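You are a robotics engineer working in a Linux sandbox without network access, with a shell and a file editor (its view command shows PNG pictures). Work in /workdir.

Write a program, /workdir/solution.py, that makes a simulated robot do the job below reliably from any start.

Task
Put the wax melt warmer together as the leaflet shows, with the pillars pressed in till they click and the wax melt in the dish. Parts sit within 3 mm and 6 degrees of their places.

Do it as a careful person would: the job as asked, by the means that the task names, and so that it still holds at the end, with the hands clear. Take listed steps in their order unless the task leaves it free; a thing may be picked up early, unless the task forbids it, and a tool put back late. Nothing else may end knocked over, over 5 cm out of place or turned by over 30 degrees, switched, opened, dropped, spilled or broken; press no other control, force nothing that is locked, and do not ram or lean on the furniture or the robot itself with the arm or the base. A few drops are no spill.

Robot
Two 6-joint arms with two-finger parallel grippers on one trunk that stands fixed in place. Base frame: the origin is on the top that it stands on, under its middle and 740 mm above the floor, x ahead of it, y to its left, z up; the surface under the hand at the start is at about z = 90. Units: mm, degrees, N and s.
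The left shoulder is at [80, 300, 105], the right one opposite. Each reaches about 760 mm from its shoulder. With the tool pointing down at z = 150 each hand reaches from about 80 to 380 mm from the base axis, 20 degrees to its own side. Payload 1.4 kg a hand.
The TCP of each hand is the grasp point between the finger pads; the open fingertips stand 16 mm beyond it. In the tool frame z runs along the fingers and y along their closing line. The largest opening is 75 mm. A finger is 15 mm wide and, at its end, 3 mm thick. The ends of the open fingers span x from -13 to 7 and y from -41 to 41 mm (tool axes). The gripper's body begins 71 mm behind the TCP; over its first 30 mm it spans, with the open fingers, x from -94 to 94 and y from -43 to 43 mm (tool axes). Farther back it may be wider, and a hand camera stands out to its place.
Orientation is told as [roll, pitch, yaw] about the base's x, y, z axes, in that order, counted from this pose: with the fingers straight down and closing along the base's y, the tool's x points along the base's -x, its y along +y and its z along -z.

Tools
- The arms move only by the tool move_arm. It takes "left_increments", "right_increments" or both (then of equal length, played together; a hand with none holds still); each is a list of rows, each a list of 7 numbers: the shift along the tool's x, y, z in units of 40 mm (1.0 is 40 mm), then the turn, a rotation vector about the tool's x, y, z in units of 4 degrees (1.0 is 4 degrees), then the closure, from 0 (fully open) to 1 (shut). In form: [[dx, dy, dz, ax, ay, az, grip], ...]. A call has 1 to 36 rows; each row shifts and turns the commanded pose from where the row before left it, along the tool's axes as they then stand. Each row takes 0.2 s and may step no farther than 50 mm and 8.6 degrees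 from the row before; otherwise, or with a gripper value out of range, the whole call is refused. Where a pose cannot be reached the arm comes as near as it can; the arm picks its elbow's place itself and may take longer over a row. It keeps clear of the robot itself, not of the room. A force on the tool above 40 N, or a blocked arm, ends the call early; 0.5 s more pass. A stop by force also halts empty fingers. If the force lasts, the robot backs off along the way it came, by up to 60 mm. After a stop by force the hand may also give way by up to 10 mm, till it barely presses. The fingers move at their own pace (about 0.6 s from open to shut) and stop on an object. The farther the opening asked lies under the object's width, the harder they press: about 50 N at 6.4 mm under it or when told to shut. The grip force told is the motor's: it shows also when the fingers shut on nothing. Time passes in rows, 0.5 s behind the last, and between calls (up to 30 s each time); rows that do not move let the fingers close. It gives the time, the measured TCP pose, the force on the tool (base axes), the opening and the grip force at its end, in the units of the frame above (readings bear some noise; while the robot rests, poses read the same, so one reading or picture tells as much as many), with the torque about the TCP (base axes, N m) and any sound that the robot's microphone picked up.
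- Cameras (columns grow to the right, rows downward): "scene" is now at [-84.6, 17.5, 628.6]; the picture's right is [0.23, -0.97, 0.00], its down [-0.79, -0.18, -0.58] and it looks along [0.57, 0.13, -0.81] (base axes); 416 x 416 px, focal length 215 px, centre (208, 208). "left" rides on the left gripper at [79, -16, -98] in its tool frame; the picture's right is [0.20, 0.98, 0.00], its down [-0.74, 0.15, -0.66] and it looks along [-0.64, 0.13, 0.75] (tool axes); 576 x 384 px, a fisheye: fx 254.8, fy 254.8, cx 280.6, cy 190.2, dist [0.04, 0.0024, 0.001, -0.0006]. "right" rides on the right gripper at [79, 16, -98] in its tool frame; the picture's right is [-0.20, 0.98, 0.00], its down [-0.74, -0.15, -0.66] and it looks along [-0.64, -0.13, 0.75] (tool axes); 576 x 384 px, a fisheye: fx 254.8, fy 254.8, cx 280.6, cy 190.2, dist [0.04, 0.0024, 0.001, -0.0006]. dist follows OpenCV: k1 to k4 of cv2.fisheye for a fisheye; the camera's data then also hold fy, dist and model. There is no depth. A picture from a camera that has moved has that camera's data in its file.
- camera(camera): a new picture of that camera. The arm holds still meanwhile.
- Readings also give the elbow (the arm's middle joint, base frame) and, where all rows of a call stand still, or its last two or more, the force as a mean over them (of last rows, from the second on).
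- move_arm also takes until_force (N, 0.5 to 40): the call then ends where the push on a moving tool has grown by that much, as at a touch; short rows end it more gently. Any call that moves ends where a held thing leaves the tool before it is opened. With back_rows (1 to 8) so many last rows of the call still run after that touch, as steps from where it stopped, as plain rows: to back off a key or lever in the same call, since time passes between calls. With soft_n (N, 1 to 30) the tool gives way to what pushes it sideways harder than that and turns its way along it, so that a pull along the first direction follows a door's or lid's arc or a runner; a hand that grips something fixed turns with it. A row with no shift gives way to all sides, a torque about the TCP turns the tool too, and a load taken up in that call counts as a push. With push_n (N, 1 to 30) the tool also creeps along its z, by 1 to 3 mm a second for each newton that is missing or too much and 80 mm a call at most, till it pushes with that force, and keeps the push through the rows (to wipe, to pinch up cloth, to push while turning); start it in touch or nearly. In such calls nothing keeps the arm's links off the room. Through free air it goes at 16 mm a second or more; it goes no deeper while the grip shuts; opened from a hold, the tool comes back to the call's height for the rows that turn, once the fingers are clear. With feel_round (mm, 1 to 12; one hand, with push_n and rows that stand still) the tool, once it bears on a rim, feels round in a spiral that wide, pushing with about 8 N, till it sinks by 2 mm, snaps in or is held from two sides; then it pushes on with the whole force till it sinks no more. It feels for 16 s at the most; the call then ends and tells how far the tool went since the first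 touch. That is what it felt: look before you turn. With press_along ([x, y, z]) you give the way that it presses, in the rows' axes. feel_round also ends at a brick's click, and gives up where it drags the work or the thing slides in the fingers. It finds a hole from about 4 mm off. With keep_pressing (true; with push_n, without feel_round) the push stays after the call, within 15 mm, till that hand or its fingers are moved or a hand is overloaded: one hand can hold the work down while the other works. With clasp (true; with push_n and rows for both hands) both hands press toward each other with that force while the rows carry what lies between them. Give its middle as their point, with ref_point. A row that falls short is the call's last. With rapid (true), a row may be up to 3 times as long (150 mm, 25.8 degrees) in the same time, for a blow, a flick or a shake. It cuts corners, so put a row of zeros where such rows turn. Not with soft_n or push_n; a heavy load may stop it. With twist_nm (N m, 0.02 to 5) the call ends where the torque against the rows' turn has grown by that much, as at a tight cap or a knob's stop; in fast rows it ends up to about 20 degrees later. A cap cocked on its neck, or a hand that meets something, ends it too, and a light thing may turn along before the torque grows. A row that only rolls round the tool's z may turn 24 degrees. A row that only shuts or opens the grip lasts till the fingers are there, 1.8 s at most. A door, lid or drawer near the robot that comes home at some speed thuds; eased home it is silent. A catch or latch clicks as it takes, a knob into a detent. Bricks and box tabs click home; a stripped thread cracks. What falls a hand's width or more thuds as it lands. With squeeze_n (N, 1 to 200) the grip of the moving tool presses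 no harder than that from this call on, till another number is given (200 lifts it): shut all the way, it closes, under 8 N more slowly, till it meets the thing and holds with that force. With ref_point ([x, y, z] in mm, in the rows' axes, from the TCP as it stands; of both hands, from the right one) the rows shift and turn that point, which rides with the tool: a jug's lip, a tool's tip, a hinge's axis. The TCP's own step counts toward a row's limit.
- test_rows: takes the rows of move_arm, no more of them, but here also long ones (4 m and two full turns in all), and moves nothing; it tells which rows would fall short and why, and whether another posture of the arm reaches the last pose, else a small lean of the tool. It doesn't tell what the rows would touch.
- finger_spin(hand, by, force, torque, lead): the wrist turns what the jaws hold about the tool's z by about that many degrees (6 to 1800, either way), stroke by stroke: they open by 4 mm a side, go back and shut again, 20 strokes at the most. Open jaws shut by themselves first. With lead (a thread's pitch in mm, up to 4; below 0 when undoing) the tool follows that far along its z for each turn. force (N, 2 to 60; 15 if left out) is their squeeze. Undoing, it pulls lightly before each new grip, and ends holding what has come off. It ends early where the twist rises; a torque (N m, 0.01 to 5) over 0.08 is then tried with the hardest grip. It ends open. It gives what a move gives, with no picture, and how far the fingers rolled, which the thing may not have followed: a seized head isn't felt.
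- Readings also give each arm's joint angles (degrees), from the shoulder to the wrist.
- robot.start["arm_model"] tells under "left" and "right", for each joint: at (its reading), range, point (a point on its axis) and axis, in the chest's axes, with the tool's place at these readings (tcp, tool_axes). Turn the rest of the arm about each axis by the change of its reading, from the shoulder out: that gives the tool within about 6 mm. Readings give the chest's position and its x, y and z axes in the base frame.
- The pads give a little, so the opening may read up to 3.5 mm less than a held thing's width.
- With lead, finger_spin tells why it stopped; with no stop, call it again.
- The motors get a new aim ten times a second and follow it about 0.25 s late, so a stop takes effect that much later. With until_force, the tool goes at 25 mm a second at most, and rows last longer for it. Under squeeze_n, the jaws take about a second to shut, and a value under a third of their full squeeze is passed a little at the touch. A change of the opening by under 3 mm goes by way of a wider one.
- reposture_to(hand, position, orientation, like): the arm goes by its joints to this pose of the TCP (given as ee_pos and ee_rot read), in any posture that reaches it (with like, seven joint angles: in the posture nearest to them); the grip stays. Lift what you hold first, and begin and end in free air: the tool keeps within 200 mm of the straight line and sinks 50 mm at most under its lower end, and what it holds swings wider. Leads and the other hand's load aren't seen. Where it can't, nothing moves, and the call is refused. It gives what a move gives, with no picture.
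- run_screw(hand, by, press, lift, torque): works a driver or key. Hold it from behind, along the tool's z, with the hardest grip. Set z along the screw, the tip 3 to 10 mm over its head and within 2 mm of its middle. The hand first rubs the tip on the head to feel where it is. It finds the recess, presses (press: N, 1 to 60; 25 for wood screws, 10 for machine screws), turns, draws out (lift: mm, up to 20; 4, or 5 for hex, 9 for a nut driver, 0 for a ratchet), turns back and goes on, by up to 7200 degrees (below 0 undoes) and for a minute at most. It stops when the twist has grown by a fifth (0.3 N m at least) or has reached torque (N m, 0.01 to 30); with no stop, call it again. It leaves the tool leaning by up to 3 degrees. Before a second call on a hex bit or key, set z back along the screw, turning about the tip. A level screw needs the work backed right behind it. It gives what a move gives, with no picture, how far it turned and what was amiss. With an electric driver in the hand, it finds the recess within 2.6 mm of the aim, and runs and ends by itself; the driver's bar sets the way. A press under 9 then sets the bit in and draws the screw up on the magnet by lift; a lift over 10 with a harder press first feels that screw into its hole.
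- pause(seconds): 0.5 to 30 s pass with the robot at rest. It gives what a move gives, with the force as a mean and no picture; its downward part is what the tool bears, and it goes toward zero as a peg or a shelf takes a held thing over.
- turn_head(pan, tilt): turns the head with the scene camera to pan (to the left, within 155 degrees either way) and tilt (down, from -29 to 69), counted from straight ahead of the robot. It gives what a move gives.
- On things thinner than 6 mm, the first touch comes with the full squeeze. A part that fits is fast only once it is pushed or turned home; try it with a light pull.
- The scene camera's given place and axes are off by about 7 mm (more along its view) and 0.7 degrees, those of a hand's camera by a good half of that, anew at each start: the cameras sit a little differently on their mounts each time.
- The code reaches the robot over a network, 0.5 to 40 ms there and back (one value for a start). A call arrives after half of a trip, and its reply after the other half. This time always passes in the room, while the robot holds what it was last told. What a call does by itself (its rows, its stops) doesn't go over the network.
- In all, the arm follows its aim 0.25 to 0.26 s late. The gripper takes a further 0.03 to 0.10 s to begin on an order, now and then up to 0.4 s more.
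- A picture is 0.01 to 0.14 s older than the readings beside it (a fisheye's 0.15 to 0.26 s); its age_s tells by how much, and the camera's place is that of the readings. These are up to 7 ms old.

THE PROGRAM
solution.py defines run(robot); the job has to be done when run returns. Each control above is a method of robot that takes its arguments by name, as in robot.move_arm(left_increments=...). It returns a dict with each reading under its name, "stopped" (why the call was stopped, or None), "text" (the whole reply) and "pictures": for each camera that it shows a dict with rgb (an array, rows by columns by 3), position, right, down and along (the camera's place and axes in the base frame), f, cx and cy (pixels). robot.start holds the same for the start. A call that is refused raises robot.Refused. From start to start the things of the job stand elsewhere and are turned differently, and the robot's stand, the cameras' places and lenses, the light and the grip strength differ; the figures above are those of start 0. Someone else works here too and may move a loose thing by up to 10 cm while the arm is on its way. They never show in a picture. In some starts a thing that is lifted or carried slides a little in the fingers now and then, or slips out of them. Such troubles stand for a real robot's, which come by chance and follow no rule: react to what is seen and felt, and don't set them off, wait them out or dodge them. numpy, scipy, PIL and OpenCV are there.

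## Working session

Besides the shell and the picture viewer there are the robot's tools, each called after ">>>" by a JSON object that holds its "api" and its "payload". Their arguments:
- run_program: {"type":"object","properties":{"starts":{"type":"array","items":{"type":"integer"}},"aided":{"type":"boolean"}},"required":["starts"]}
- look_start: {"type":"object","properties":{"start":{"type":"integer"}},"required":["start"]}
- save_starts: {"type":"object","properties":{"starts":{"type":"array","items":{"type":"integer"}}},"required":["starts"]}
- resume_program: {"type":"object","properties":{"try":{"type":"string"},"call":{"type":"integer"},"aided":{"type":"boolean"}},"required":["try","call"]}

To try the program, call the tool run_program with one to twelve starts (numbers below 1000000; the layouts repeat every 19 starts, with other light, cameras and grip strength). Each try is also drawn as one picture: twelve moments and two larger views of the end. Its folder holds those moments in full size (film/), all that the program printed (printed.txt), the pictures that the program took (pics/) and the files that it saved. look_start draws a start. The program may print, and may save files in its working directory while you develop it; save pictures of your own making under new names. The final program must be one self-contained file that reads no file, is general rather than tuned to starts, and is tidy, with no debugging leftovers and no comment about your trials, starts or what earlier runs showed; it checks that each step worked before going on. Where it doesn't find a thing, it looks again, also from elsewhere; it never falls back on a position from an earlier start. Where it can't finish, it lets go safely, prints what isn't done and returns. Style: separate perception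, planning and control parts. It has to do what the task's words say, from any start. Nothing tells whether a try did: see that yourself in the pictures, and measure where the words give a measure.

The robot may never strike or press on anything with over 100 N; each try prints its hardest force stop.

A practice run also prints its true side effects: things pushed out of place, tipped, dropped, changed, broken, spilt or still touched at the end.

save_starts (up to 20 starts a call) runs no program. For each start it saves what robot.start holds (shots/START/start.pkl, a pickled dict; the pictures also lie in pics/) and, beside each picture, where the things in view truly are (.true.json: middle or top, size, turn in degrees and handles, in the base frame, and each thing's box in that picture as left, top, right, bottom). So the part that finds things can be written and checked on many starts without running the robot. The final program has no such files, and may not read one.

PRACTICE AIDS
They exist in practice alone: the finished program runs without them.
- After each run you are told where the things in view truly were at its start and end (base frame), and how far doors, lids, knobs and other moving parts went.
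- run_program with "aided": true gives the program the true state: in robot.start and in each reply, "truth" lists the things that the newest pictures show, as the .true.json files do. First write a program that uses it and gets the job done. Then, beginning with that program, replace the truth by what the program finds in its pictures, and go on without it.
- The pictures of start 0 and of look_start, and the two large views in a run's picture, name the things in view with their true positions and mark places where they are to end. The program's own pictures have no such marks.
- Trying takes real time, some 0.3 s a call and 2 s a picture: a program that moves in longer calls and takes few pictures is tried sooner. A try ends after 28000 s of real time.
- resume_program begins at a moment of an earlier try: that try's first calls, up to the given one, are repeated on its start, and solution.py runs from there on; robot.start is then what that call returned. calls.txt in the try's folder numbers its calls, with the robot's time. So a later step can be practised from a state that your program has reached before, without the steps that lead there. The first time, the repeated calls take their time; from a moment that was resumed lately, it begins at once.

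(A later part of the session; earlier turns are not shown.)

```bash
cd /workdir; ls; wc -l src/*; cat build.sh; cat ed.py; cat src/a_geometry.py src/b_vision.py
```

```text
build.sh
dev
dr.py
ed.py
geo.py
hh.py
lay.py
lg.py
lp.py
mont.py
old
pics
resnap.py
rp.py
runs
shots
show.py
solution.py
src
st.py
start0
sv.py
t1.py
t10.py
t11.py
t12.py
t13.py
t14.py
t15.py
t16.py
t17.py
t18.py
t19.py
t2.py
t20.py
t21.py
t22.py
t23.py
t24.py
t25.py
t26.py
t27.py
t28.py
t29.py
t3.py
t30.py
t31.py
t32.py
t33.py
t34.py
t35.py
t36.py
t37.py
t38.py
t4.py
t5.py
t6.py
t7.py
t8.py
t9.py
v
   282 src/a_geometry.py
   299 src/b_vision.py
   259 src/c_shapes.py
   162 src/d_calibration.py
   455 src/e_world.py
   419 src/f_planning.py
   124 src/g_control.py
   387 src/h_job.py
  2387 total
#!/bin/sh
# build.sh [final | drop "PILLAR,RING" stop salt]
cd /workdir
if [ "$1" = final ]; then cat src/*.py > solution.py
else cat src/*.py dev/trace.py dev/snap.py > solution.py; fi
if [ "$1" = drop ]; then printf '\nDROP_SHAPES=[%s];STOP=%s;SALT=%s\n' "$2" "${3:-1}" "${4:-0}" >> solution.py; cat dev/inject.py >> solution.py; fi
python3 -c "import ast;ast.parse(open('solution.py').read())" && wc -l solution.py
def sub(f,a,b):
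    f='/workdir/'+f;s=open(f).read()
    assert s.count(a)==1,(f,a,s.count(a))
    open(f,'w').write(s.replace(a,b))
def between(f,a,b,new):
    f='/workdir/'+f;s=open(f).read()
    assert s.count(a)==1,(f,a,s.count(a))
    i=s.index(a);j=s.index(b,i) if b else len(s)
    open(f,'w').write(s[:i]+new+s[j:])
"""Assembles the wax melt warmer: tealight, three pillars, ring, dish, wax melt.

Lengths are in mm and angles in degrees; poses are 4x4 matrices. The table top is z = 0.
The file runs from geometry over perception and planning to control and the job itself.
"""
import copy
import itertools
from contextlib import suppress
from dataclasses import dataclass
from types import SimpleNamespace
from typing import NamedTuple

import cv2
import numpy as np
from scipy.linalg import block_diag
from scipy.spatial.transform import Rotation


# ======================================================================================
# Geometry
# ======================================================================================

def pose(position=(0.0, 0.0, 0.0), rotation=None):
    matrix = np.eye(4)
    matrix[:3, 3] = position
    if rotation is not None:
        matrix[:3, :3] = rotation
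    return matrix


def turn(axis, angle):
    """Rotation matrix about the x (0), y (1) or z (2) axis."""
    c, s = np.cos(np.radians(angle)), np.sin(np.radians(angle))
    i, j = (axis + 1) % 3, (axis + 2) % 3
    matrix = np.eye(3)
    matrix[i, i], matrix[i, j], matrix[j, i], matrix[j, j] = c, -s, s, c
    return matrix


def upright(x, y, z=0.0, yaw=0.0):
    return pose((x, y, z), turn(2, yaw))


def inverse(matrix):
    return pose(-matrix[:3, :3].T @ matrix[:3, 3], matrix[:3, :3].T)


def apply(matrix, points):
    return np.asarray(points, float) @ matrix[:3, :3].T + matrix[:3, 3]


def step_pose(step):
    """Pose of a step given as a shift and a rotation vector."""
    return pose(step[:3], cv2.Rodrigues(np.radians(np.asarray(step[3:], float)))[0])


def step_between(start, end):
    """The shift and rotation vector, in the axes of start, that lead to end."""
    change = inverse(start) @ end
    return np.r_[change[:3, 3], Rotation.from_matrix(change[:3, :3]).as_rotvec(degrees=True)]


def adjoint(matrix):
    """Carries small steps from a pose's own axes into the frame that the pose is given in."""
    carry = np.zeros((6, 6))
    carry[:3, :3] = carry[3:, 3:] = matrix[:3, :3]
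    carry[:3, 3:] = np.radians(np.cross(matrix[:3, 3], matrix[:3, :3].T).T)
    return carry


def shifted(matrix, shift):
    return pose(matrix[:3, 3] + shift, matrix[:3, :3])


def raised(matrix, height):
    return shifted(matrix, (0.0, 0.0, height))


def backed(tool, distance):
    return shifted(tool, -distance * tool[:3, 2])


def unit(vectors):
    vectors = np.asarray(vectors, float)
    return vectors / (np.linalg.norm(vectors, axis=-1, keepdims=True) + 1e-12)


def bearing(vector):
    return float(np.degrees(np.arctan2(vector[1], vector[0])))


def direction(angle):
    angle = np.radians(angle)
    return np.stack([np.cos(angle), np.sin(angle), np.zeros_like(angle)], -1)


def wrap(angle, period=360.0):
    return (angle + period / 2) % period - period / 2


def square_grid(reach, spacing):
    line = np.arange(-int(reach / spacing), int(reach / spacing) + 1) * spacing
    return np.stack(np.meshgrid(line, line, 0.0), -1).reshape(-1, 3)


def tilt_of(matrix):
    return float(np.degrees(np.arccos(np.clip(matrix[2, 2], -1, 1))))


def is_lying(matrix):
    return 45.0 < tilt_of(matrix) < 135.0


def spun_like(matrix, other):
    """A pose turned about its own z axis to lie as near as it can to another one."""
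    change = matrix[:3, :3].T @ other[:3, :3]
    return matrix @ upright(0, 0, 0, bearing((change[0, 0] + change[1, 1], change[1, 0] - change[0, 1])))


def squaring(line, normal):
    """The least rotation that makes a line square to a normal."""
    return step_pose(np.r_[0, 0, 0, unit(np.cross(normal, line)) * np.degrees(np.arcsin(np.clip(line @ normal, -1, 1)))])[:3, :3]


class Solid:
    """A convex body, bounded by planes: a point is inside where normal . point <= offset."""

    def __init__(self, normals, offsets):
        length = np.linalg.norm(np.asarray(normals, float), axis=1)
        self.normals = np.asarray(normals, float) / length[:, None]
        self.offsets = np.asarray(offsets, float) / length

    @classmethod
    def box(cls, low, high):
        return cls(np.r_[np.eye(3), -np.eye(3)], np.r_[high, np.negative(low)])

    @classmethod
    def cylinder(cls, radius, bottom, top):
        sides = 20 if radius > 20 else 10
        normals = np.r_[direction(np.arange(sides) * 360.0 / sides), [[0, 0, 1], [0, 0, -1]]]
        return cls(normals, np.r_[np.full(sides, radius), top, -bottom])

    def placed(self, where):
        normals = self.normals @ where[:3, :3].T
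        return Solid(normals, self.offsets + normals @ where[:3, 3])

    def distance(self, points):
        """A lower bound of the points' distance from the body, negative inside it."""
        return (points @ self.normals.T - self.offsets).max(-1)

    def hides(self, eye, points, margin):
        """Tells for each point whether its line of sight passes through the grown body."""
        room = self.offsets + margin - self.normals @ eye
        rate = (points - eye) @ self.normals.T
        crossing = room / np.where(np.abs(rate) < 1e-9, 1e-9, rate)
        enters = np.where(rate <= -1e-9, crossing, 0.0).max(-1)
        leaves = np.where(rate > -1e-9, crossing, 1.0).min(-1)
        return np.maximum(enters, 0.0) < np.minimum(leaves, 1.0)


class Cup(Solid):
    """A body with a round hollow of some depth, whose mouth lies in the xy plane of a pose."""

    def __init__(self, body, mouth, radius, depth):
        super().__init__(body.normals, body.offsets)
        self.mouth, self.radius, self.depth = mouth, radius, depth

    def placed(self, where):
        return Cup(super().placed(where), where @ self.mouth, self.radius, self.depth)

    def distance(self, points):
        local = apply(inverse(self.mouth), points)
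        hollow = np.minimum(self.radius - np.hypot(local[..., 0], local[..., 1]), local[..., 2] + self.depth)
        return np.maximum(super().distance(points), hollow)

    def hides(self, eye, points, margin):
        near, far = apply(inverse(self.mouth), eye), apply(inverse(self.mouth), points)
        crossing = near + (far - near) * (near[2] / (near[2] - far[:, 2:] + 1e-9))
        through = np.maximum(np.hypot(crossing[:, 0], crossing[:, 1]), np.hypot(far[:, 0], far[:, 1])) < self.radius - margin
        return super().hides(eye, points, margin) & ~(through & (far[:, 2] > -self.depth - 2.0))


def gaps_to(solids, points):
    return np.min([solid.distance(points) for solid in solids] + [np.full(len(points), np.inf)], 0)


def hidden(eye, points, solids, margin):
    result = np.zeros(len(points), bool)
    for solid in solids:
        result |= solid.hides(eye, points, margin)
    return result


# ======================================================================================
# The arms: kinematics and the shape of a hand
# ======================================================================================

SIDES = {"left": 1.0, "right": -1.0}
POINTING_DOWN = np.diag([-1.0, 1.0, -1.0])
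UPPER_ARM, FOREARM, WRIST_LINK = 264.0, (245.0, 60.0), 74.0
WRIST_TO_TCP = np.array([44.0, 0.0, 166.3])
JOINT_LOW = np.array([-140.0, -82.0, 26.0, -84.0, 10.0, -112.0])
JOINT_HIGH = np.array([165.0, 112.0, 170.0, 85.0, 170.0, 112.0])
FULL_OPENING = 75.0


def shoulder(side):
    """Where the arm's first, upright axis passes the height of its second one."""
    return np.array([60.0, 300.0 * SIDES[side], 105.0])


def arm_chain(side, joints):
    """The tool's pose, and a point and the direction of each joint's axis."""
    sign = SIDES[side]
    links = ((2, -sign, 0, (20, 0, 0)), (1, 1, 0, (0, 0, UPPER_ARM)),
             (1, 1, 90, (FOREARM[0], 0, FOREARM[1])), (1, 1, 90, (0, 0, -WRIST_LINK)),
             (0, sign, 90, (0, 0, 0)), (2, sign, 0, (0, 0, 0)))
    point, rotation, points, axes = shoulder(side), np.eye(3), [], []
    for angle, (axis, sense, zero, link) in zip(joints, links):
        points.append(point)
        axes.append(sense * rotation[:, axis])
        rotation = rotation @ turn(axis, sense * (angle - zero))
        point = point + rotation @ link
    rotation = rotation @ POINTING_DOWN
    return pose(point + rotation @ WRIST_TO_TCP, rotation), np.array(points), np.array(axes)


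def forward(side, joints):
    return arm_chain(side, joints)[0]


def joints_for(side, tool):
    """The elbow-up joint angles for a tool pose; a pose too far away gives a straight elbow."""
    sign = SIDES[side]
    wrist = tool[:3, 3] - tool[:3, :3] @ WRIST_TO_TCP - shoulder(side)
    azimuth = bearing(wrist)
    local = turn(2, -azimuth) @ tool[:3, :3] @ POINTING_DOWN
    lean = np.arctan2(local[0, 2], local[2, 2])
    swing = np.degrees(np.arcsin(np.clip(-local[1, 2], -1, 1)))
    roll = np.degrees(np.arctan2(local[1, 0], local[1, 1]))
    out = np.hypot(wrist[0], wrist[1]) - 20.0 + WRIST_LINK * np.sin(lean)
    up = wrist[2] + WRIST_LINK * np.cos(lean)
    fore = np.hypot(*FOREARM)
    bend = np.arccos(np.clip((out ** 2 + up ** 2 - UPPER_ARM ** 2 - fore ** 2)
                             / (2 * UPPER_ARM * fore), -1, 1))
    rise = np.arctan2(up, out) + np.arctan2(fore * np.sin(bend), UPPER_ARM + fore * np.cos(bend))
    second = 90.0 - np.degrees(rise)
    third = np.degrees(bend + np.arctan2(FOREARM[1], FOREARM[0]))
    fourth = np.degrees(lean) + 180.0 - second - third
    return np.array([-sign * azimuth, second, third, fourth, 90.0 + sign * swing, sign * roll])


def hand_rotation(heading, pitch):
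    """Fingers down, closing on a level line, and tipped by pitch toward heading."""
    return turn(2, heading) @ turn(1, -pitch) @ POINTING_DOWN


def hand_solids(opening):
    """The two fingers and the gripper's body, in the tool frame."""
    solids = [Solid.box((-94, -66, -260), (14, 66, -60))]
    for sign in (-1, 1):
        finger = Solid([(0, -sign, 0), (1, 0, 0.04), (0, 0, 1), (0, 0, -1), (-1, 0, 0.81), (0, sign, 0.3)],
                       [0.0, 8.0, 16.5, 70.0, 17.5, 7.2])
        solids.append(finger.placed(pose((0, sign * opening / 2, 0))))
    return solids


def link_solids(side, joints):
    """The upper arm, the forearm and the wrist, in the base frame."""
    points = arm_chain(side, joints)[1]
    across = direction(90.0 - SIDES[side] * joints[0])
    solids = []
    for start, end, half in ((points[1], points[2], 42.0), (points[2], points[3], 55.0), (points[3], points[4], 40.0)):
        along = unit(end - start)
        link = Solid.box((-20.0, -half, -half), (np.linalg.norm(end - start) + half, half, half))
        solids.append(link.placed(pose(start, np.c_[along, across, np.cross(along, across)])))
    return solids


FIXED_SOLIDS = [Solid.cylinder(55.0, 0.0, 60.0), Solid.cylinder(30.0, 0.0, 250.0)] + [
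    solid.placed(upright(*shoulder(side)[:2])) for side in SIDES
    for solid in (Solid.cylinder(55.0, 0.0, 140.0), Solid.box((-43.0, -107.0, 0.0), (43.0, 107.0, 25.0)))]


# ======================================================================================
# Perception: pictures, the outlines of the parts, and fitting the one to the other
# ======================================================================================

TABLE_LEVEL = 190.0
# Weights of red, green, blue and warmth (red beyond blue) that give a value which is higher outside
# an edge than inside it. The last number is 1 where it may be either way round.
DARK = np.array([1 / 3, 1 / 3, 1 / 3, 0.0, 0.0])
EITHER = np.array([1 / 3, 1 / 3, 1 / 3, 0.0, 1.0])
WARM = np.array([0.0, 0.0, 0.0, -1.0, 0.0])
BRASS = np.array([0.0, -0.75, 1.0, 0.0, 0.0])
CREAM = np.array([-1.0, -0.4, 0.4, 0.0, 0.0])
PURPLE = np.array([-0.35, 1.0, -0.5, 0.0, 0.0])
WOOD = np.array([-0.8, 0.0, 1.0, 0.0, 0.0])
WEIGHTS, TWO_WAY = slice(9, 13), 13


class View:
    """One picture with its lens, balanced so that the table is a neutral grey.

    pose is where its camera is believed to be, and blockers are the robot's solids in its frame.
    """

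    def __init__(self, picture):
        self.focal = picture["f"]
        self.centre = np.array([picture["cx"], picture["cy"]], float)
        self.distortion = picture["dist"] if picture.get("model") == "fisheye" else None
        left, _, right = np.linalg.svd(np.c_[picture["right"], picture["down"], picture["along"]])
        self.told_pose = pose(picture["position"], left @ right)
        self.pose, self.camera, self.joints, self.fingers, self.blockers = self.told_pose, None, None, [], []
        self.image = np.asarray(picture["rgb"], np.float32)
        self.lit = cv2.erode((cv2.blur(self.image.max(2), (5, 5)) > 9).astype(np.uint8), np.ones((5, 5)),
                             borderValue=0)
        clipped = np.clip((self.image - 244.0) / 8.0, 0.0, 1.0)
        self.image = self.image * (TABLE_LEVEL / self._table_colour()).astype(np.float32)
        self.image += clipped * (self.image.max(2, keepdims=True) - self.image)
        self.image = np.dstack([self.image, np.maximum(self.image[..., 0] - self.image[..., 2], 0.0)])
        self._blur, self._slopes = None, None

    def _table_colour(self):
        grid = np.stack(np.meshgrid(np.arange(100, 600, 10), np.arange(-200, 450, 10), 0), -1)
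        pixels = self.project(apply(inverse(self.told_pose), grid.reshape(-1, 3)))
        pixels = pixels[self.shows(pixels)]
        colours = self.colours(pixels) if len(pixels) > 50 else self.image[self.lit > 0]
        colours = colours[np.ptp(colours, axis=1) <= 0.25 * colours.max(1)]
        level = colours.mean(1)
        low, high = np.percentile(level, (45, 80))
        return colours[(level >= low) & (level <= high)].mean(0)

    def project(self, points):
        """Pixels of points given in the camera's frame."""
        across = np.hypot(points[..., 0], points[..., 1]) + 1e-9
        if self.distortion is None:
            radius = across / np.maximum(points[..., 2], 1e-3)
        else:
            angle = np.arctan2(across, points[..., 2])
            square, k = np.minimum(angle * angle, 2.5), self.distortion
            radius = angle * (1 + square * (k[0] + square * (k[1] + square * (k[2] + square * k[3]))))
        return self.centre + self.focal * points[..., :2] * (radius / across)[..., None]

    def pixels(self, points):
        """Pixels of points given in the base frame."""
        return self.project(apply(inverse(self.pose), points))

    def without(self, points):
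        """A copy that does not show what lies at these points of the base frame."""
        view = copy.copy(self)
        view.lit = self.lit.copy()
        for pixel in np.clip(self.pixels(points), -9, 9999).round().astype(int):
            cv2.circle(view.lit, tuple(map(int, pixel)), 3, 0, -1)
        return view

    def blockers_placed(self):
        return [solid.placed(self.pose) for solid in self.blockers]

    def shows(self, pixels):
        return self._sample(self.lit, pixels, cv2.INTER_NEAREST) > 0

    def channels(self, pixels):
        return self._sample(self.image, pixels, cv2.INTER_LINEAR)

    def colours(self, pixels):
        return self.channels(pixels)[..., :3]

    def bare(self, pixels):
        """Tells which pixels look like the table, in light or shade."""
        colours = self.colours(pixels)
        level = colours.mean(-1)
        return (level > 0.5 * TABLE_LEVEL) & (np.ptp(colours, axis=-1) < 0.13 * level)

    def busy(self, points, radius):
        """Tells which points of the base frame have clear edges within about a radius of them."""
        steps = cv2.morphologyEx(self.image[..., :3], cv2.MORPH_GRADIENT, np.ones((3, 3))).max(2) > 18.0
        away = cv2.distanceTransform((~steps).astype(np.uint8), cv2.DIST_L2, 3)
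        away = self._sample(away, self.pixels(points), cv2.INTER_LINEAR)
        return away < 0.7 * radius * self.focal / np.linalg.norm(points - self.pose[:3, 3], axis=1)

    def slopes(self, pixels, blur):
        """The colour steps across the picture's columns and rows, at a given scale."""
        if blur != self._blur:
            soft = cv2.GaussianBlur(self.image, (0, 0), blur)
            gain = np.hypot(blur, 0.9) * 2.5 / 8
            self._blur, self._slopes = blur, [cv2.Sobel(soft, -1, dx, 1 - dx, scale=gain) for dx in (1, 0)]
        return [self._sample(image, pixels, cv2.INTER_LINEAR) for image in self._slopes]

    @staticmethod
    def _sample(image, pixels, how):
        count = pixels.size // 2
        places = np.zeros((count // 256 + 1, 256, 2), np.float32)
        places.reshape(-1, 2)[:count] = np.clip(pixels, -9, 9999).reshape(-1, 2)
        values = cv2.remap(image, places, None, how).reshape(-1, *image.shape[2:])
        return values[:count].reshape(pixels.shape[:-1] + image.shape[2:])


def edge_rows(points, tangents, outward, colour, keep=None):
    """Edge points as rows of: position, tangent, outward direction, colour weights."""
    rows = np.hstack([np.broadcast_to(part, (len(points), np.shape(part)[-1]))
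                      for part in (points, tangents, outward, colour)])
    return rows if keep is None else rows[keep]


def moved_edges(where, rows):
    rotation = where[:3, :3].T
    return np.c_[apply(where, rows[:, :3]), rows[:, 3:6] @ rotation, rows[:, 6:9] @ rotation, rows[:, 9:]]


def rim_edges(eye, radius, height, colour, facing=(-1.0, 1.0), centre=(0.0, 0.0, 0.0), count=None):
    """Points of a level circle, where the wall under it faces the eye by a cosine in facing."""
    count = count or int(np.clip(radius * 2.0, 14, 84))
    outward = direction((np.arange(count) + 0.5) * 360.0 / count)
    points = outward * radius + centre + (0, 0, height)
    cosine = (unit(eye - points) * outward).sum(1)
    return edge_rows(points, np.cross((0, 0, 1), outward), outward, colour,
                     (cosine >= facing[0]) & (cosine < facing[1]))


def line_edges(start, end, outward, colour, spacing=3.5):
    start, end = np.asarray(start, float), np.asarray(end, float)
    count = max(int(np.linalg.norm(end - start) / spacing), 1)
    return edge_rows(start + np.outer((np.arange(count) + 0.5) / count, end - start),
                     unit(end - start), outward, colour)


def wall_edges(eye, radius, bottom, top, colour, spacing=3.5):
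    """The two straight sides of an upright cylinder as the eye sees them."""
    spread = np.degrees(np.arccos(min(radius / (np.hypot(*eye[:2]) + 1e-9), 1.0)))
    sides = direction(bearing(eye) + np.array([-spread, spread]))
    rows = np.vstack([line_edges(side * radius + (0, 0, bottom), side * radius + (0, 0, top), side, colour, spacing)
                      for side in sides])
    return rows if np.hypot(*eye[:2]) > radius + 0.3 * abs(eye[2] - top) else rows[:0]


def outline_edges(eye, radius, bottom, top, colour):
    """The whole silhouette of an upright cylinder."""
    far, near = (-1.0, -0.02), (0.02, 1.0)
    return np.vstack([rim_edges(eye, radius, top, colour, far if eye[2] > top else near),
                      rim_edges(eye, radius, bottom, colour, far if eye[2] < bottom else near),
                      wall_edges(eye, radius, bottom, top, colour)])


def stack_edges(eye, sections, colour):
    """The silhouette, from any side, of cylinders on one axis. Each is given by its radius, bottom and top."""
    solids, rows = [Solid.cylinder(*section) for section in sections], []
    side = 0.3 * np.hypot(*eye[:2]) / np.linalg.norm(eye)
    for k, (radius, bottom, top) in enumerate(sections):
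        own = [wall_edges(eye, radius, bottom + 1.0, top - 1.0, colour, np.clip((top - bottom) / 6.0, 1.5, 3.5))]
        for end, sign in ((bottom, -1.0), (top, 1.0)):
            facing = (-1.0, -side) if sign * (eye[2] - end) > 0 else (side, 1.0)
            own.append(rim_edges(eye, radius, end, colour, facing, count=int(np.clip(radius * 2.5, 20, 84))))
            own[-1][:, 8] = sign
        own = np.vstack(own)
        rows.append(own[~hidden(eye, 2 * own[:, :3] - eye, solids[:k] + solids[k + 1:], 0.2)])
    return np.vstack(rows)


def box_edges(eye, low, high, colour):
    """The silhouette of a box."""
    bounds, axes, rows = np.array([low, high], float), np.eye(3), []
    for axis, first, second in itertools.product(range(3), (0, 1), (0, 1)):
        faces = (((axis + 1) % 3, first), ((axis + 2) % 3, second))
        if sum((eye[k] - bounds[end, k]) * (end - 0.5) > 0 for k, end in faces) == 1:
            corner = sum(axes[k] * bounds[end, k] for k, end in faces)
            outward = unit(sum(axes[k] * (end - 0.5) for k, end in faces))
            rows.append(line_edges(corner + axes[axis] * (low[axis] + 3), corner + axes[axis] * (high[axis] - 3),
                                   outward, colour, 5.0))
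    return np.vstack(rows)


def finger_edges(eye, opening):
    """The silhouette of the fingers' ends, in the tool frame."""
    back = ((7.02, 2.13, 17.01), (7.49, 7.01, -12.75), (8.01, 19.83, -44.87))
    pad = ((4.81, 0.0, 15.56), (-5.54, 0.0, 14.29), (-25.58, 0.0, -10.4))
    rows = []
    for sign in (-1, 1):
        for corners, outward in ((back, sign), (pad, -sign)):
            if corners is pad and sign * eye[1] > opening / 2 - 6:
                continue
            corners = np.array(corners) * (1, sign, 1) + (0, sign * opening / 2, 0)
            for start, end in zip(corners, corners[1:]):
                margin = 0.12 * (end - start)
                rows.append(line_edges(start + margin, end - margin, (0, outward, 0), DARK, 2.0))
    return np.vstack(rows)


def edge_normals(view, points, tangents, outward):
    """Pixels of edge points given in the camera's frame, and their outward normals there."""
    pixels = view.project(points)
    along = unit(view.project(points + 0.3 * tangents) - pixels)
    normals = np.stack([-along[..., 1], along[..., 0]], -1)
    side = np.sign(((view.project(points + 0.3 * outward) - pixels) * normals).sum(-1))
    return pixels, normals * side[..., None]


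def edge_scores(view, rows, rotations, positions, blur):
    """How well the edges meet the picture, from -1 to 1, for many poses in the camera's frame."""
    scores = []
    for first in range(0, len(positions), 4000):
        chunk = slice(first, first + 4000)
        turned = [np.einsum("gij,nj->gni", rotations[chunk].astype(np.float32),
                            rows[:, k:k + 3].astype(np.float32), optimize=True) for k in (0, 3, 6)]
        pixels, normals = edge_normals(view, turned[0] + positions[chunk, None].astype(np.float32), *turned[1:])
        across, down = [(slope * rows[:, WEIGHTS].astype(np.float32)).sum(-1) for slope in view.slopes(pixels, blur)]
        square = across * normals[..., 0] + down * normals[..., 1]
        size = np.hypot(across, down) + 1e-6
        agreement = (square / size) ** 3 * size / (size + 10.0)
        agreement = np.where(rows[:, TWO_WAY] > 0, 1.3 * np.abs(agreement) - 0.3, agreement)
        scores.append((agreement * view.shows(pixels)).mean(1))
    return np.concatenate(scores)


def find_edges(view, rows, reach):
    """Looks along each normal for the nearest clear edge: its pixel, the normal, and its contrast."""
    pixels, normals = edge_normals(view, rows[:, :3], rows[:, 3:6], rows[:, 6:9])
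    along = np.c_[-normals[:, 1], normals[:, 0]]
    offsets = np.arange(-reach - 1.25, reach + 1.26, 0.5)
    line = pixels[:, None] + normals[:, None] * offsets[:, None]
    profile = sum((view.channels(line + k * along[:, None]) * rows[:, None, WEIGHTS]).sum(-1) for k in (-1, 0, 1)) / 3
    rise = (profile[:, 3:] + profile[:, 2:-1] - profile[:, 1:-2] - profile[:, :-3]) / 2
    rise = np.where(rows[:, TWO_WAY, None] > 0, np.abs(rise), rise)
    middles = (offsets[3:] + offsets[:-3])[1:-1] / 2
    before, here, after = rise[:, :-2], rise[:, 1:-1], rise[:, 2:]
    peaks = np.where((here >= before) & (here >= after), here, 0.0)
    best = np.argmax(peaks * np.exp(-0.5 * (middles / reach) ** 2), 1)
    pick = np.arange(len(rows)), best
    curve = np.minimum(before[pick] - 2 * here[pick] + after[pick], -1e-6)
    offset = middles[best] + 0.5 * np.clip(0.5 * (before[pick] - after[pick]) / curve, -1, 1)
    return pixels + normals * offset[:, None], normals, peaks[pick]


class Fit:
    """Fits the pose of a shape in the camera's frame to the edges in a view.

    edges_at gives the shape's visible edge rows for a pose. The fit starts at start and is held to
    expected by covariance, which is told as a step in the shape's own axes.
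    """

    NOISE, HALO = 0.45, 0.2
    VAGUE = np.diag(np.array([50.0, 50.0, 50.0, 20.0, 20.0, 20.0]) ** -2)

    def __init__(self, view, edges_at, expected, covariance, start=None, reaches=(5, 4, 3, 2, 2), tolerance=1.0):
        self.pose = expected if start is None else start
        self.covariance, self.share, self.count, self.surprise = covariance, 0.0, 0, 0.0
        prior = np.zeros((7, 7))
        prior[:6, :6], prior[6, 6] = np.linalg.inv(covariance), self.HALO ** -2
        halo = 0.0
        for reach in reaches:
            rows = edges_at(self.pose)
            if len(rows) >= 8:
                rows = rows[view.shows(view.project(apply(self.pose, rows[:, :3])))]
            if len(rows) < 8:
                return
            found, normals, contrast = find_edges(view, moved_edges(self.pose, rows), reach)
            trust = np.clip((contrast - 2.0) / 10.0, 0.0, 1.0)
            # Blur lets the bright side of an edge spread a little; the fit allows for that.
            spread = np.sign(rows[:, WEIGHTS][:, :3].sum(1)) * (1.0 - rows[:, TWO_WAY])

            def misfit(where):
                return ((view.project(apply(where, rows[:, :3])) - found) * normals).sum(1) + halo * spread

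            for _ in range(3):
                error = misfit(self.pose)
                slope = np.c_[np.array([misfit(self.pose @ step_pose(0.01 * axis)) - error
                                        for axis in np.eye(6)]).T / 0.01, spread]
                weight = trust / (1 + (error / max(0.4 * tolerance ** 2, (reach - 1) / 3)) ** 2) / self.NOISE ** 2
                normal = slope.T @ (slope * weight[:, None]) + prior
                pull = prior @ np.r_[step_between(expected, self.pose), halo]
                step = -np.linalg.solve(normal, slope.T @ (weight * error) + pull)
                self.pose, halo = self.pose @ step_pose(step[:6]), halo + step[6]
        self.rows, self.error = rows, misfit(self.pose)
        self.matched = (np.abs(self.error) < tolerance) & (contrast > 3.0)
        self.count, self.share = int(self.matched.sum()), float(self.matched.mean())
        self.covariance = np.linalg.inv(normal)[:6, :6]
        departure = step_between(expected, self.pose)
        self.surprise = float(np.sqrt(departure @ prior[:6, :6] @ departure))
        # What the picture says without the expectation: a step from the fitted pose, and its covariance.
        self.own_covariance = np.linalg.inv(np.linalg.inv(self.covariance) - prior[:6, :6] + self.VAGUE)
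        self.own_step = self.own_covariance @ prior[:6, :6] @ departure
```

```bash
cd /workdir; cat src/c_shapes.py
```

```text
# ======================================================================================
# Perception: the shapes of the things. Each frame has its origin under the thing's middle.
# ======================================================================================

HOLE_CIRCLE = 43.4
HOLES = direction(np.array([90.0, 210.0, 330.0])) * HOLE_CIRCLE
FAR_SIDE, NEAR_SIDE = (-1.0, -0.02), (0.25, 1.0)
NEAR = 230.0


class Shape:
    """What a kind of thing looks like.

    period is the yaw after which it looks the same, or None if it is round. A search tries places that
    lie spacing apart, at each of turns, and where the top has the tint, if one is given; its views may
    disagree by slack. An edge counts as met within tolerance pixels. A part that can tumble is a stack
    of sections in a colour, is searched for at each of tilts, and may be the same either way up.
    """

    name, radius, height, period = "", 0.0, 0.0, None
    spacing, turns, tint, lever, slack, least_merit, tolerance = 3.0, (0.0,), None, 0.0, 5.0, 0.4, 1.0
    sections, colour, tilts, reversible = (), EITHER, (), False

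    @property
    def middle(self):
        return np.array([0.0, 0.0, self.height / 2])

    @property
    def flip(self):
        return pose(2 * self.middle, turn(1, 180.0))

    def points(self):
        """Points on the surface of a part."""
        count = int(np.clip(self.radius * 0.7, 8, 32))
        around = direction(np.arange(count) * 360.0 / count)
        return np.vstack([around * radius + (0, 0, height) for outer, bottom, top in self.sections
                          for radius in np.arange(outer, outer / 4, -14.0)
                          for height in np.linspace(bottom, top, int((top - bottom) / 14) + 2)])

    def lowest(self, where):
        return float(apply(where, self.points())[:, 2].min())

    def at_rest(self, where):
        """The nearest pose in which it stands or lies on the table."""
        tilt = 90.0 * round(tilt_of(where) / 90.0) if self.sections else 0.0
        if tilt == 90.0:
            rotation = turn(2, bearing(where[:3, 2])) @ turn(1, tilt)
        else:
            rotation = turn(2, bearing(where[:3, 1]) - 90.0) @ turn(1, tilt)
        middle = np.r_[apply(where, self.middle)[:2], self.radius if tilt == 90.0 else self.height / 2]
        return pose(middle, rotation) @ pose(-self.middle)

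    def solid(self):
        return Solid.cylinder(self.radius, 0.0, self.height)

    def cover(self):
        """The solid by which it hides other things."""
        return self.solid()

    def outline(self, eye):
        """The edges by which it is searched for."""
        raise NotImplementedError

    def marks(self, eye):
        """The edges that tell its yaw."""
        return np.zeros((0, 14))

    def close_up(self, eye):
        """The edges that are fitted from near by."""
        return self.outline(eye)

    def in_seat(self, eye):
        """The edges that are fitted when it sits on the dark base or in the dish's shade."""
        return self.edges(eye)

    def underside(self, eye):
        """The edges that show within its silhouette from below."""
        return np.zeros((0, 14))

    def edges(self, eye, tumbled=False):
        if self.reversible and eye[2] < self.height / 2:
            return moved_edges(self.flip, self.edges(apply(self.flip, eye)))
        level = 0.15 * np.hypot(*eye[:2])
        if self.sections and eye[2] < self.height + level:
            return np.vstack([stack_edges(eye, self.sections, self.colour)] + [self.underside(eye)] * int(eye[2] < -level))
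        return np.vstack([self.close_up(eye) if np.linalg.norm(eye) < NEAR else self.outline(eye), self.marks(eye)])


class Base(Shape):
    name, radius, height, period = "slate base", 58.0, 22.0, 120.0
    spacing, slack, least_merit = 4.0, 10.0, 0.33

    def outline(self, eye):
        return np.vstack([outline_edges(eye, self.radius, 0.0, self.height, DARK),
                          rim_edges(eye, self.radius, self.height, -DARK, NEAR_SIDE),
                          rim_edges(eye, 20.7, self.height, DARK, FAR_SIDE)])

    def marks(self, eye):
        return np.vstack([rim_edges(eye, 5.9, self.height, DARK, centre=hole) for hole in HOLES])


class Ring(Shape):
    name, radius, height, period, spacing, slack = "dish ring", 54.0, 9.0, 120.0, 4.0, 20.0
    sections, colour, tilts, reversible = ((54.0, 0.0, 9.0),), DARK, (0, 14, 28, 45, 62, 80), True
    bore = 25.0

    def outline(self, eye):
        return np.vstack([outline_edges(eye, self.radius, 0.0, self.height, DARK),
                          rim_edges(eye, self.bore, 0.0, -DARK, FAR_SIDE),
                          rim_edges(eye, self.bore, self.height, -DARK, NEAR_SIDE)])

    def close_up(self, eye):
        return np.vstack([outline_edges(eye, self.radius, 0.0, self.height, EITHER),
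                          rim_edges(eye, self.bore, self.height, DARK, FAR_SIDE),
                          rim_edges(eye, self.bore, self.height, EITHER, NEAR_SIDE)])

    def marks(self, eye):
        face = self.height if eye[2] > self.height / 2 else 0.0
        return np.vstack([rim_edges(eye, 5.3, face, DARK, centre=hole, count=18) for hole in HOLES])


class Tealight(Shape):
    name, radius, height, least_merit = "tealight", 19.0, 16.0, 0.52
    sections, tilts = ((19.0, 0.0, 16.0),), (0, 25, 55, 90, 125, 155, 180)

    def outline(self, eye):
        return rim_edges(eye, 18.7, self.height, CREAM)

    def close_up(self, eye):
        return np.vstack([rim_edges(eye, 18.4, self.height, 2.0 * WARM),
                          outline_edges(eye, self.radius, 0.4, self.height, EITHER)])

    def in_seat(self, eye):
        return rim_edges(eye, 18.55, self.height, -DARK)


class Dish(Shape):
    name, radius, height, spacing, least_merit, tolerance = "melt dish", 29.0, 32.0, 2.5, 0.27, 1.25
    sections, tilts = ((19.4, -0.4, 3.5), (23.0, 3.5, 10.6), (29.4, 10.6, 31.8)), (0, 20, 40, 65, 90, 120, 155, 180)
    bore, floor = 26.1, 15.5

    def solid(self):
        return Cup(super().solid(), pose((0.0, 0.0, self.height)), self.bore, self.height - self.floor)

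    def outline(self, eye):
        blur = max(np.linalg.norm(eye) / 170.0 - 2.0, 0.0)
        return np.vstack([rim_edges(eye, 25.0 - blur, self.height, DARK, (-1.0, 0.15)),
                          rim_edges(eye, self.radius + blur, self.height, -DARK)])

    def close_up(self, eye):
        near = (0.1, 1.0)
        return np.vstack([rim_edges(eye, 26.3, 31.1, DARK, (-1.0, 0.0), count=40),
                          rim_edges(eye, 29.3, 31.5, EITHER, FAR_SIDE, count=26),
                          rim_edges(eye, 26.0, 31.5, DARK, near, count=26),
                          rim_edges(eye, 29.2, 31.8, -DARK, near),
                          rim_edges(eye, 29.35, 10.55, EITHER, (0.02, 1.0)),
                          wall_edges(eye, 29.2, 13.0, 27.0, EITHER)])

    def underside(self, eye):
        return np.vstack([rim_edges(eye, 19.4, -0.6, -DARK, (0.1, 1.0)), rim_edges(eye, 23.0, 10.8, DARK, (0.15, 1.0), count=64)])


class Melt(Shape):
    name, radius, height, tint, tolerance = "wax melt", 14.5, 19.0, PURPLE, 1.4
    sections, colour, tilts, reversible = ((14.4, 0.6, 18.4),), PURPLE, (0, 30, 60, 90), True

    def outline(self, eye):
        return np.vstack([rim_edges(eye, 13.8, self.height, PURPLE, FAR_SIDE, count=40),
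                          rim_edges(eye, 13.4, 0.0, PURPLE, (0.02, 1.0), count=40),
                          wall_edges(eye, 14.0, 3.0, 18.0, PURPLE)])

    def close_up(self, eye):
        return np.vstack([rim_edges(eye, 14.3, 17.8, PURPLE, FAR_SIDE, count=40),
                          rim_edges(eye, 14.3, 1.2, PURPLE, (0.02, 1.0), count=40),
                          wall_edges(eye, 14.7, 2.0, 17.0, PURPLE)])

    def in_seat(self, eye):
        return np.vstack([rim_edges(eye, 14.2, 17.9, PURPLE - 0.6 * DARK, (-1.0, 0.1), count=48),
                          wall_edges(eye, 14.7, 2.0, 17.0, PURPLE, 2.5)])


class Pillar(Shape):
    name, radius, height = "brass pillar", 7.5, 98.0
    spigot, shoulder = 11.0, 89.0
    sections = ((4.8, 0.0, spigot), (7.5, spigot, shoulder), (3.5, shoulder, 95.5), (2.2, 95.5, 98.0))
    colour, tint, tilts = BRASS, BRASS, (0, 20, 45, 70, 90, 110, 135, 160)

    def edges(self, eye, tumbled=False):
        return stack_edges(eye, self.sections, self.colour) if tumbled else super().edges(eye)

    def cover(self):
        return Solid.cylinder(self.radius, 0.0, self.shoulder)

    def outline(self, eye):
        return np.vstack([wall_edges(eye, self.radius, self.spigot + 2, self.shoulder - 1, BRASS),
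                          rim_edges(eye, self.radius, self.shoulder, BRASS, FAR_SIDE)])

    def close_up(self, eye):
        slant = np.hypot(*eye[:2]) / np.linalg.norm(eye)
        return np.vstack([wall_edges(eye, self.radius, self.spigot + 2, self.shoulder - 1, BRASS),
                          rim_edges(eye, self.radius, self.shoulder, WARM, (-0.7 * slant, 0.0), count=36),
                          rim_edges(eye, self.radius, self.spigot - 0.3, WARM, (0.0, 0.6 * slant), count=36),
                          rim_edges(eye, 4.8, 0.0, WARM, (0.3 * slant, 1.0), count=30),
                          rim_edges(eye, self.radius, 88.3, EITHER, (0.35 * slant, 1.0), count=26),
                          rim_edges(eye, 1.9, self.height, EITHER, (-1.0, -0.3 * slant), count=14),
                          rim_edges(eye, 1.9, self.height, WARM, (-1.0, -0.3 * slant), count=12)])


class Rack(Shape):
    name, radius, height, period = "pillar rack", 74.0, 22.0, 180.0
    spacing, turns, tint, slack = 6.0, np.arange(0.0, 180.0, 7.5), WOOD, 10.0
    corners = ((-70.0, -25.0, 0.0), (70.0, 25.0, 22.0))
    slots = [pose((along, 0.0, 11.0)) for along in (-45.0, 0.0, 45.0)]

    def solid(self):
        return Solid.box(*self.corners)

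    def outline(self, eye):
        return box_edges(eye, *self.corners, WOOD)


class Leaflet(Shape):
    """A sheet that leans back toward +y. The origin lies under the middle of its last picture."""

    name, radius, height, period = "leaflet", 60.0, 60.0, 360.0
    spacing, turns, tint, lever = 4.0, np.arange(10.0, 171.0, 2.0), PURPLE, 200.0
    sheet = pose((-150.0, -30.4, 0.0), turn(0, 63.0))
    # The dark ovals of its print: across and up the sheet, and the two half widths.
    ovals = ((-151, 190, 46, 31), (-51, 182, 46, 31), (151, 221, 28, 18), (49, 100, 40, 23),
             (48, 42, 44, 28), (150, 67, 45, 45))

    def solid(self):
        behind = -self.sheet[:3, 2]
        box = Solid.box((-360.0, -31.0, 0.0), (60.0, 165.0, 266.0))
        return Solid(np.vstack([box.normals, -behind]), np.r_[box.offsets, -behind @ self.sheet[:3, 3]])

    def outline(self, eye):
        around = direction(np.arange(0.0, 360.0, 20.0))
        rows = [edge_rows(around * (wide, tall, 0) + (across, up, 0), np.cross((0, 0, 1), around / (wide, tall, 1)) * wide,
                          around, DARK) for across, up, wide, tall in self.ovals]
        return moved_edges(self.sheet, np.vstack(rows))


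class Sill(Shape):
    """The window sill behind the table. The origin lies under its front edge, and x points to the window."""

    name, height, least_merit = "window sill", 90.0, 0.7

    def solid(self):
        return Solid.box((5.0, -900.0, 0.0), (300.0, 900.0, self.height))

    def outline(self, eye):
        return line_edges((0.0, 0.0, self.height), (0.0, 300.0, self.height), (1.0, 0.0, 0.0), DARK, 6.0)


BASE, RING, TEALIGHT, DISH, MELT = Base(), Ring(), Tealight(), Dish(), Melt()
PILLAR, RACK, LEAFLET, SILL = Pillar(), Rack(), Leaflet(), Sill()
```

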